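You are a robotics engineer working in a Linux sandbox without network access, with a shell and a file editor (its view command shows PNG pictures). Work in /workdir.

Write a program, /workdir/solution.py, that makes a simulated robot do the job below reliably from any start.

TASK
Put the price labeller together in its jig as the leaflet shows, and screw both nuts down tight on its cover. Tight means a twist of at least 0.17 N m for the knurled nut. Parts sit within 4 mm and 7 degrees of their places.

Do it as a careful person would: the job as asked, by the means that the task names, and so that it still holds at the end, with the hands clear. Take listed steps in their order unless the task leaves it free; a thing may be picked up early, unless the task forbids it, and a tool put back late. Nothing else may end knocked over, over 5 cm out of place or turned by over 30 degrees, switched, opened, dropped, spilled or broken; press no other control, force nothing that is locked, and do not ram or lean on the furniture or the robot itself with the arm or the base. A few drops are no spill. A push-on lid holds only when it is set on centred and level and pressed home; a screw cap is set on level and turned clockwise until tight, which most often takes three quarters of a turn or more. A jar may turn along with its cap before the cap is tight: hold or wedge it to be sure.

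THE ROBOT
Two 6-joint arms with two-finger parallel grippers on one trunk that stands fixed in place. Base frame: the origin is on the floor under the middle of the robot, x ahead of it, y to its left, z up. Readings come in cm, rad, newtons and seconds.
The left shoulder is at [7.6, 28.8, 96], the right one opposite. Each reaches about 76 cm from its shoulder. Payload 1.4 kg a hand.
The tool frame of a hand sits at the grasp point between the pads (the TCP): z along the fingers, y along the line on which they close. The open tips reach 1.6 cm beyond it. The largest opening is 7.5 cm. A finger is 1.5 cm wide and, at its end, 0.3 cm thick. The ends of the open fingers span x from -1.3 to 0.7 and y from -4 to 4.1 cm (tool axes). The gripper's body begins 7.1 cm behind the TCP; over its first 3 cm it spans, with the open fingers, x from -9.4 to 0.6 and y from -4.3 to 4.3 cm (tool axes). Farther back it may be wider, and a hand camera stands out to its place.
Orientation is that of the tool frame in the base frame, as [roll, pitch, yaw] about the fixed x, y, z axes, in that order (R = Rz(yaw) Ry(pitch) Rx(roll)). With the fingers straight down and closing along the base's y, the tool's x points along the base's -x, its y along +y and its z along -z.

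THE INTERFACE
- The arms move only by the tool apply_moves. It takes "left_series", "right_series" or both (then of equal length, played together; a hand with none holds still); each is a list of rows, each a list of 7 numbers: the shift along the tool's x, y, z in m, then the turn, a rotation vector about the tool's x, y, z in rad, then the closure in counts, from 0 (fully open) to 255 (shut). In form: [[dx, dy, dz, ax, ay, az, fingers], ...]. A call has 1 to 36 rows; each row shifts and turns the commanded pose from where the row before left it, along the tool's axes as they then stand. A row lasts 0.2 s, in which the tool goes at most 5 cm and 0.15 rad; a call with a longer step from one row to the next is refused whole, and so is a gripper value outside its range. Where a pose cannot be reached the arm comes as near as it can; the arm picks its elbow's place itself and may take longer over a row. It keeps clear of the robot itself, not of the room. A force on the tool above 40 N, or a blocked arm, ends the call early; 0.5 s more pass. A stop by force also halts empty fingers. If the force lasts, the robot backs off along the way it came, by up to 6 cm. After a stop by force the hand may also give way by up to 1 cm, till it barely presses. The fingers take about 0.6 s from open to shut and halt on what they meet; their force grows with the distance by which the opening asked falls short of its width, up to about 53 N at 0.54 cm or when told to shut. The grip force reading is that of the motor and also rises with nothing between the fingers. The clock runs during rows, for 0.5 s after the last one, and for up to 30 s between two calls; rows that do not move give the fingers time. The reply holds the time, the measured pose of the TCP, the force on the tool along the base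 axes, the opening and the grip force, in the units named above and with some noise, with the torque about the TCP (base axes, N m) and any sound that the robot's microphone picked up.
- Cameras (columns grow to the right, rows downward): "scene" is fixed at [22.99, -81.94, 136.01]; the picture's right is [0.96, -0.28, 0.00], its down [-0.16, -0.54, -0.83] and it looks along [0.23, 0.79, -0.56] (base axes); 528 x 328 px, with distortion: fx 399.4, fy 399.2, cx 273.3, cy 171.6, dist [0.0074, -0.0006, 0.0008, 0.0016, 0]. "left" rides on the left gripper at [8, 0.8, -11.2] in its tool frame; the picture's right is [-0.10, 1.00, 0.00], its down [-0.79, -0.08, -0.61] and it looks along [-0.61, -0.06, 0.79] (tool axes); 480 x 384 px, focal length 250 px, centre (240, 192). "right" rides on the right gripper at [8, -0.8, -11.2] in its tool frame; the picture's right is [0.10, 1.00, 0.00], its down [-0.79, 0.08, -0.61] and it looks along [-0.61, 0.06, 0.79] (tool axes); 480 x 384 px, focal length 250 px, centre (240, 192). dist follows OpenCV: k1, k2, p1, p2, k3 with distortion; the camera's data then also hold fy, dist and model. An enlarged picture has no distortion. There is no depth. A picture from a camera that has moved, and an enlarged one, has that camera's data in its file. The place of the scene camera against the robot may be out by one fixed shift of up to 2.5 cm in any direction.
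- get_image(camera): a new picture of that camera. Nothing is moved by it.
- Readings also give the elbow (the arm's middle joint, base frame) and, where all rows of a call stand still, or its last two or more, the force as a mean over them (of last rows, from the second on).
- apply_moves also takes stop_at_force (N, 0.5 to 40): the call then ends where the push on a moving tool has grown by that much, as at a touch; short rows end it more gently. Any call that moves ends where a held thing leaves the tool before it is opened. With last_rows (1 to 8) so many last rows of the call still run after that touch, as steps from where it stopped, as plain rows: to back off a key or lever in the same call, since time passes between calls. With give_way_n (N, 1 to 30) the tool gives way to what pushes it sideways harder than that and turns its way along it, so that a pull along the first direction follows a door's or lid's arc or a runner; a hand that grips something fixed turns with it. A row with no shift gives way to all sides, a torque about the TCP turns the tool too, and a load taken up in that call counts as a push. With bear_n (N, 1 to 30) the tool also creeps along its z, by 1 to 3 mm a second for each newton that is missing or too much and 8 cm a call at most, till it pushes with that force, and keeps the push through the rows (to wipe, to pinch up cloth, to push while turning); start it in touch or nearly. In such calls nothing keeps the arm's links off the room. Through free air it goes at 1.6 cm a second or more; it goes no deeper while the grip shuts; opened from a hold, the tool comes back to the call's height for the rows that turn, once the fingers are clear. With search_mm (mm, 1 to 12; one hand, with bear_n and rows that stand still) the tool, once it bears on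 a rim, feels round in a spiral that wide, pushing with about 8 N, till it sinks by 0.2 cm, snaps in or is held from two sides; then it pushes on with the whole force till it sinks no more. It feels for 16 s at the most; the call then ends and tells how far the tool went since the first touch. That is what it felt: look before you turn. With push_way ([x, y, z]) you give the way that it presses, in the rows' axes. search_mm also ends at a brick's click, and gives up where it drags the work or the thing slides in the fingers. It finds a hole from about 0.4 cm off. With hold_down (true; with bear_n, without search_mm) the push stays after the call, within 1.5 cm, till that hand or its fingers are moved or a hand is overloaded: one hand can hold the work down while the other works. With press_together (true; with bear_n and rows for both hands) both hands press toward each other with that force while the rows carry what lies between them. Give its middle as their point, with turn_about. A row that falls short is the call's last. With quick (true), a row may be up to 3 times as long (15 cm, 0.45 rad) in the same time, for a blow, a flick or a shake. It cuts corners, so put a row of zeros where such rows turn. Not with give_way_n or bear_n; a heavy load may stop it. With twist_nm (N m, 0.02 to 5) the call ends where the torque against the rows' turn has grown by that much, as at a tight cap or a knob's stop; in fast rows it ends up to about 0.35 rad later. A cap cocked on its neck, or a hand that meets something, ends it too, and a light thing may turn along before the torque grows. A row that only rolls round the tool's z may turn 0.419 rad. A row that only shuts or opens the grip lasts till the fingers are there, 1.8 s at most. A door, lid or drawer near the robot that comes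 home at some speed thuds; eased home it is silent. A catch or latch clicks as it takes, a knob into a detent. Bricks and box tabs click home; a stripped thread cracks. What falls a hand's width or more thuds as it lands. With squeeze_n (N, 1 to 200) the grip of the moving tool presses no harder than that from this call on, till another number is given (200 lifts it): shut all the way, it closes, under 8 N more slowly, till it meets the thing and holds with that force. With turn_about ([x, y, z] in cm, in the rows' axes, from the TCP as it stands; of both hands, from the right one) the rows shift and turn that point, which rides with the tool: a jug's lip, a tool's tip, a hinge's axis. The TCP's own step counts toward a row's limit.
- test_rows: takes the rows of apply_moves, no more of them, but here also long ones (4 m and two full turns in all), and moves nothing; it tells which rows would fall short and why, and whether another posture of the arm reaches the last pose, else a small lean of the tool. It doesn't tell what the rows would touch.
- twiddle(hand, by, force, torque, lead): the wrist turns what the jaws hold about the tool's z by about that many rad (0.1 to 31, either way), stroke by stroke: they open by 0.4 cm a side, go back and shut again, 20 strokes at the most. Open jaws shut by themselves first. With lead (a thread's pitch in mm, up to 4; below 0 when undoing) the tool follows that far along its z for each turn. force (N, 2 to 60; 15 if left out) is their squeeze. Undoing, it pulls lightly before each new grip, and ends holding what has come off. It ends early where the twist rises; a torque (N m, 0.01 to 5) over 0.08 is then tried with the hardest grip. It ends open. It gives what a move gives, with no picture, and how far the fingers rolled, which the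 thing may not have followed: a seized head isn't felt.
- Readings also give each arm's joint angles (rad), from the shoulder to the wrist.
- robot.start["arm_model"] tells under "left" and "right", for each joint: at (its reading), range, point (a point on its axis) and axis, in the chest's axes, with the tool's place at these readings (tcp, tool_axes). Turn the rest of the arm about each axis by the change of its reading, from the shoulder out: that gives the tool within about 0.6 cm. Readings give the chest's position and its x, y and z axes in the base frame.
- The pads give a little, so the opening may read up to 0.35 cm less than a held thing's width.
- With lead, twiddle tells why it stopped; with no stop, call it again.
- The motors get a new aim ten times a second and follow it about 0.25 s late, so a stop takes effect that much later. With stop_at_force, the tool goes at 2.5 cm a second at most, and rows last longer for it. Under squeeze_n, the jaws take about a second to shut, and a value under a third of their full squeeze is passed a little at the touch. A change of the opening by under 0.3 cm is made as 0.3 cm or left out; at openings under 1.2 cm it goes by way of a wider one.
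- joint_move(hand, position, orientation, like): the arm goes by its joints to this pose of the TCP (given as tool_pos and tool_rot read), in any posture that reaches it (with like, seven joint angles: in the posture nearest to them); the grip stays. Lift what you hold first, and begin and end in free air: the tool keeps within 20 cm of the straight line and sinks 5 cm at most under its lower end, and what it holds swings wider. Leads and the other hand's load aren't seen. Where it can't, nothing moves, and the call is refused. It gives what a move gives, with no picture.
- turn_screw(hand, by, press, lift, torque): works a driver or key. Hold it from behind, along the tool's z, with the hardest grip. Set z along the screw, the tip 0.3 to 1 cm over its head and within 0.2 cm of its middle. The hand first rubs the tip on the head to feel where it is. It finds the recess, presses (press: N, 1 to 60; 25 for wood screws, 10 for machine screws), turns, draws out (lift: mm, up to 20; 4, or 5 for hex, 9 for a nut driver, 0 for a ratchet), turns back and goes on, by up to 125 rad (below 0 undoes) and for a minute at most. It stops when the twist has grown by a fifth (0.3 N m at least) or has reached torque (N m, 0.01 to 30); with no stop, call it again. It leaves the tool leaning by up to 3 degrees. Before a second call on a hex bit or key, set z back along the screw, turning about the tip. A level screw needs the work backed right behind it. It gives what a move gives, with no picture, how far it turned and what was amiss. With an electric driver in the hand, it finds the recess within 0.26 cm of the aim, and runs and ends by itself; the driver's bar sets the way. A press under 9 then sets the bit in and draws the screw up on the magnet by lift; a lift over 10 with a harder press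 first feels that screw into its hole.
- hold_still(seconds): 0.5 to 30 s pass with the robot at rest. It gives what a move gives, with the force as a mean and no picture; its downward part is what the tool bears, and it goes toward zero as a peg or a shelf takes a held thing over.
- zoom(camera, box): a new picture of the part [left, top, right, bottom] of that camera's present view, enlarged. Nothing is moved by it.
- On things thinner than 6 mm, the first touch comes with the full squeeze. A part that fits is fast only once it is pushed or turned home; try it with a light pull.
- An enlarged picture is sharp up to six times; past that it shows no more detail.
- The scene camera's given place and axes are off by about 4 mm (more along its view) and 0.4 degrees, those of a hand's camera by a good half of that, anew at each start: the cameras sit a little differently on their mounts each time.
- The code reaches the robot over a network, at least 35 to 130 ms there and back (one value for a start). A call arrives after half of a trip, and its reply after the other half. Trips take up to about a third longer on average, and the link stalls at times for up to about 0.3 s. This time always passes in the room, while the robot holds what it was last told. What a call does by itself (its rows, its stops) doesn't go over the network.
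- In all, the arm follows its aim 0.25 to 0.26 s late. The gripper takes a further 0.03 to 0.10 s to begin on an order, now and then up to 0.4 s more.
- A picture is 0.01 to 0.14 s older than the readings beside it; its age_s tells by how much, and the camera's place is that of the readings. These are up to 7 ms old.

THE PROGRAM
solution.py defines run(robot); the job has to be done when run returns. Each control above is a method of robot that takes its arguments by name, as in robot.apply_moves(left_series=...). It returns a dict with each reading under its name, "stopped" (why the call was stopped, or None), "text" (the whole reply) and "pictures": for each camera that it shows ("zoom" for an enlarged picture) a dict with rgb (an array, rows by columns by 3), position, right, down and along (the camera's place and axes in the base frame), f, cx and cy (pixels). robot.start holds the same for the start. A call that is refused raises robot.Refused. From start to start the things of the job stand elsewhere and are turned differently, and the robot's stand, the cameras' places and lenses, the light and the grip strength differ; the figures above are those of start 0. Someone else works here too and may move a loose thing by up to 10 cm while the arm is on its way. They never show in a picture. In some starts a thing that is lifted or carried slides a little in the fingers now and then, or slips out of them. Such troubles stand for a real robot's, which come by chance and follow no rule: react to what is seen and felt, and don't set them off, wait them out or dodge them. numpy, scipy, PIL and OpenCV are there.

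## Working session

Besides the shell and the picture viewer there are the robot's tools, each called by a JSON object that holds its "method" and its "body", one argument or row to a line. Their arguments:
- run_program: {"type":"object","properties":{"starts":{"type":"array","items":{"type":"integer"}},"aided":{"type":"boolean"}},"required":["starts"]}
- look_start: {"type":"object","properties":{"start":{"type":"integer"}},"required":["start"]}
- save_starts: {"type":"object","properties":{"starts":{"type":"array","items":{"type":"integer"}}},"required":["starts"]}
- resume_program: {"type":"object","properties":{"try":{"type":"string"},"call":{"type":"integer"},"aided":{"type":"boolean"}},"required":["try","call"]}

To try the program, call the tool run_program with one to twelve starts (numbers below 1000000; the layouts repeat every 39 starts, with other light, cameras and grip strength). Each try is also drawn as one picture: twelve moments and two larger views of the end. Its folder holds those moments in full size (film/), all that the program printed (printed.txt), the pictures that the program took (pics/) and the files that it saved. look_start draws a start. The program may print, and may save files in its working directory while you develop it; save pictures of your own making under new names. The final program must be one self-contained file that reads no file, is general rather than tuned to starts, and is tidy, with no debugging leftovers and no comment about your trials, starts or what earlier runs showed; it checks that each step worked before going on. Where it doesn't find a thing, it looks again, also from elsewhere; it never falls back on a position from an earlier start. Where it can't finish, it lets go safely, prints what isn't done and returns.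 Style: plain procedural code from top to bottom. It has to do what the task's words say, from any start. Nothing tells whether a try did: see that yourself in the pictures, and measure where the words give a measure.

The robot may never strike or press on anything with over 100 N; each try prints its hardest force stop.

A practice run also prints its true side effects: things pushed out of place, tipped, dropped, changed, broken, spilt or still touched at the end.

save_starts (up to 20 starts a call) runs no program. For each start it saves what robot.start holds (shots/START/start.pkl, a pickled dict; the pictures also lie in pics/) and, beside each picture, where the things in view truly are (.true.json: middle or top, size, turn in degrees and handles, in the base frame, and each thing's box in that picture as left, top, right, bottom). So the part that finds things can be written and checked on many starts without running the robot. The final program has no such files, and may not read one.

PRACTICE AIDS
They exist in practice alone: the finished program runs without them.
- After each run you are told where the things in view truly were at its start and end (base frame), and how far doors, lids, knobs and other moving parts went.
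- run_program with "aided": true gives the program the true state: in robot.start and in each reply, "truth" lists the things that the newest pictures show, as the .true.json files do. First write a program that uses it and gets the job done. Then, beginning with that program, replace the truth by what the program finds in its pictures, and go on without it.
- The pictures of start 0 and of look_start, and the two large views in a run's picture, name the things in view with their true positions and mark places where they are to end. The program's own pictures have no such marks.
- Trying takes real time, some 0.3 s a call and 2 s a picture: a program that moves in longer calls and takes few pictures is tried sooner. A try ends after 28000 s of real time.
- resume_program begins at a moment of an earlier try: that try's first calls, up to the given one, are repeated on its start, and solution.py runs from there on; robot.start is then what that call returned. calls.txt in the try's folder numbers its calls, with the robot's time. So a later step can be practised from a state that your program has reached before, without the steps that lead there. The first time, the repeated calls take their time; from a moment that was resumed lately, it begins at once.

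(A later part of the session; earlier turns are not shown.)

View /tmp/a.png

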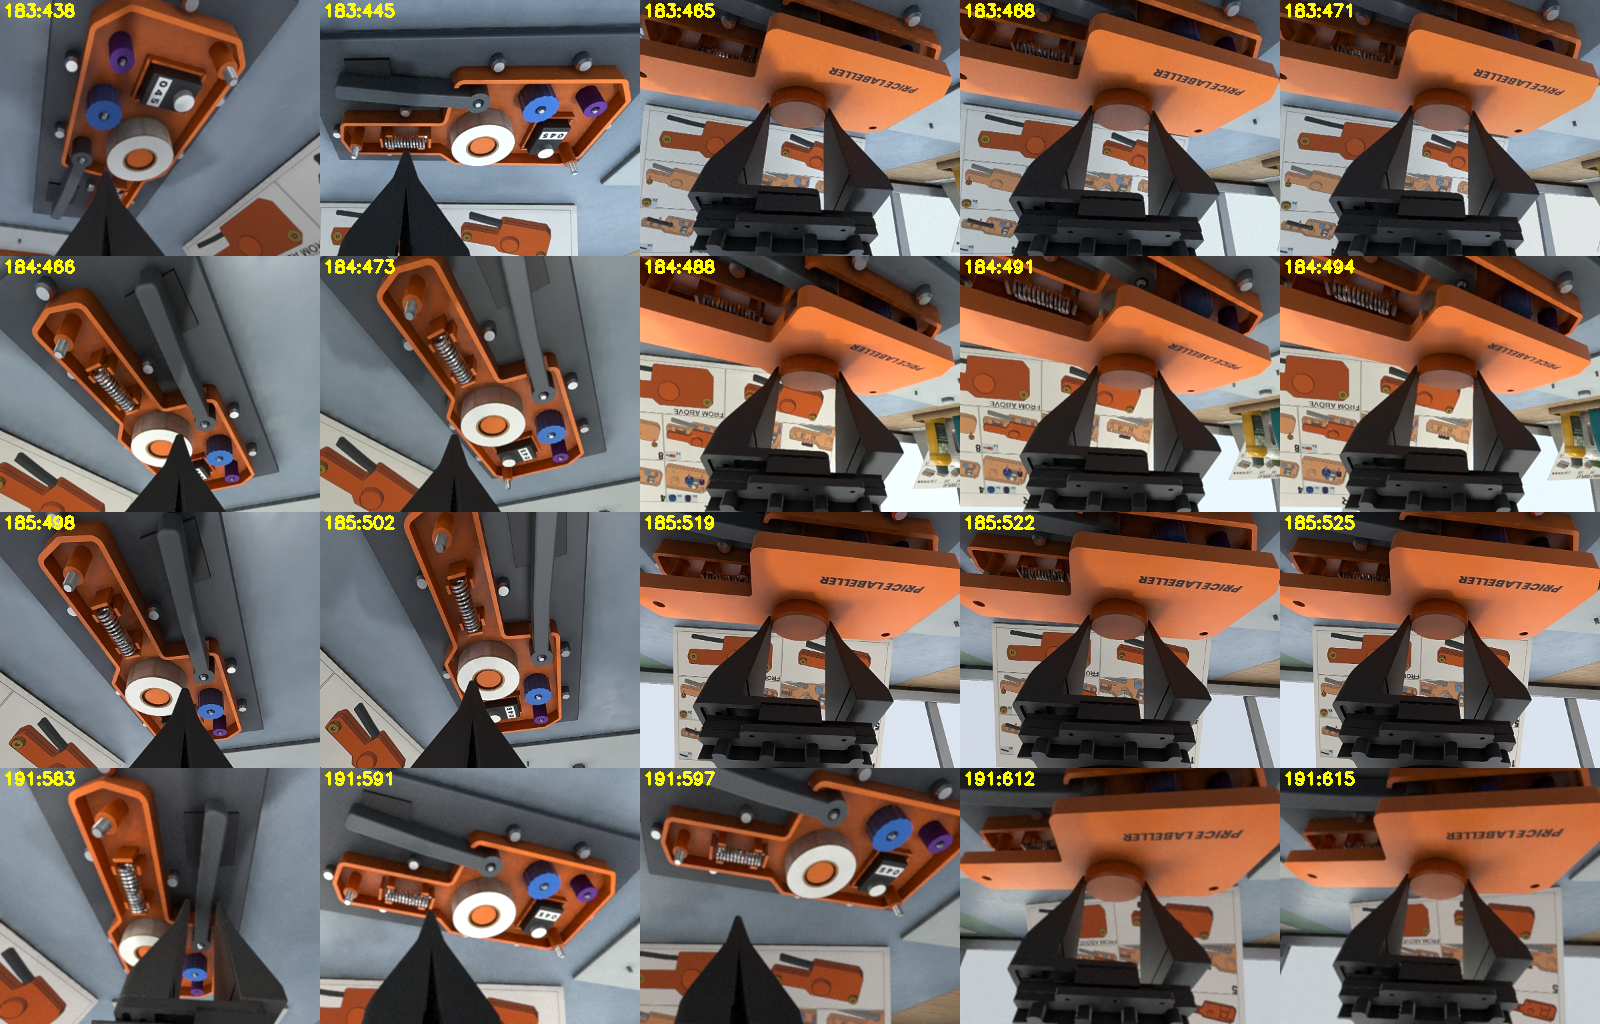

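View /tmp/b.png

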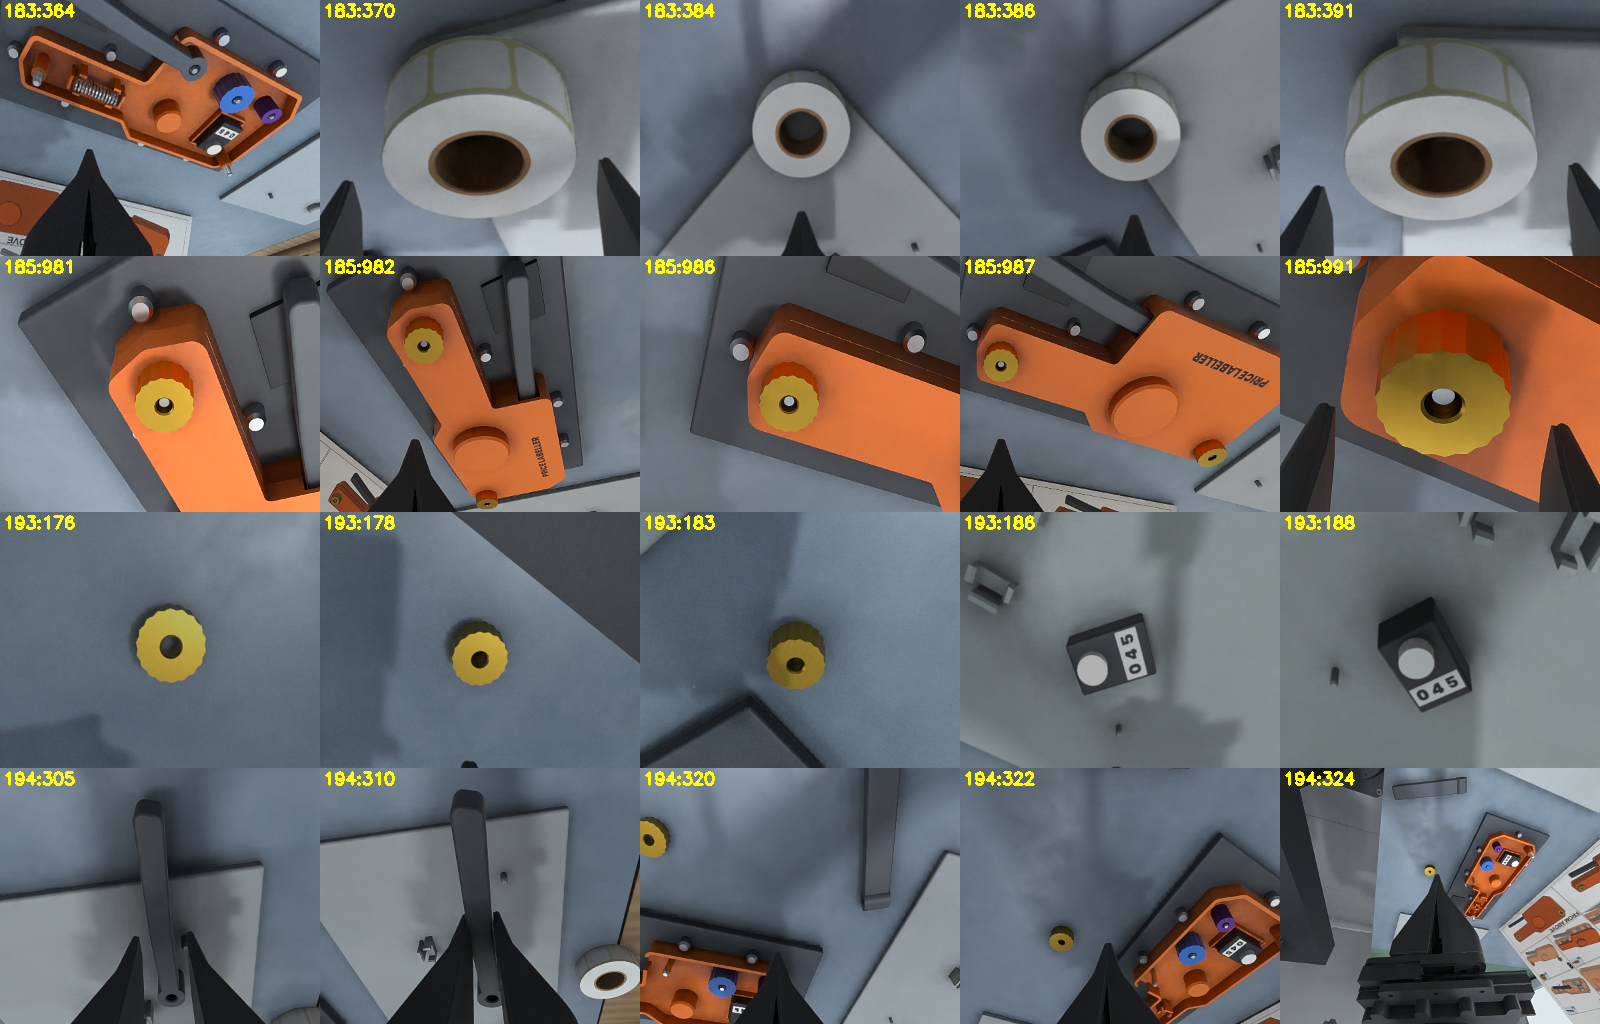

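```bash
cd /workdir; cmp solution.py /tmp/final4.py && echo "identical to tested final4"; python3 -c "import ast;ast.parse(open('solution.py').read());print('parses')"; wc -l solution.py; grep -nE "open\(|pickle|truth|np\.load|imread|imwrite" solution.py | head; ls -d */ | head -30
```

```text
identical to tested final4
parses
2480 solution.py
__pycache__/
pics/
runs/
shots/
src/
start0/
```

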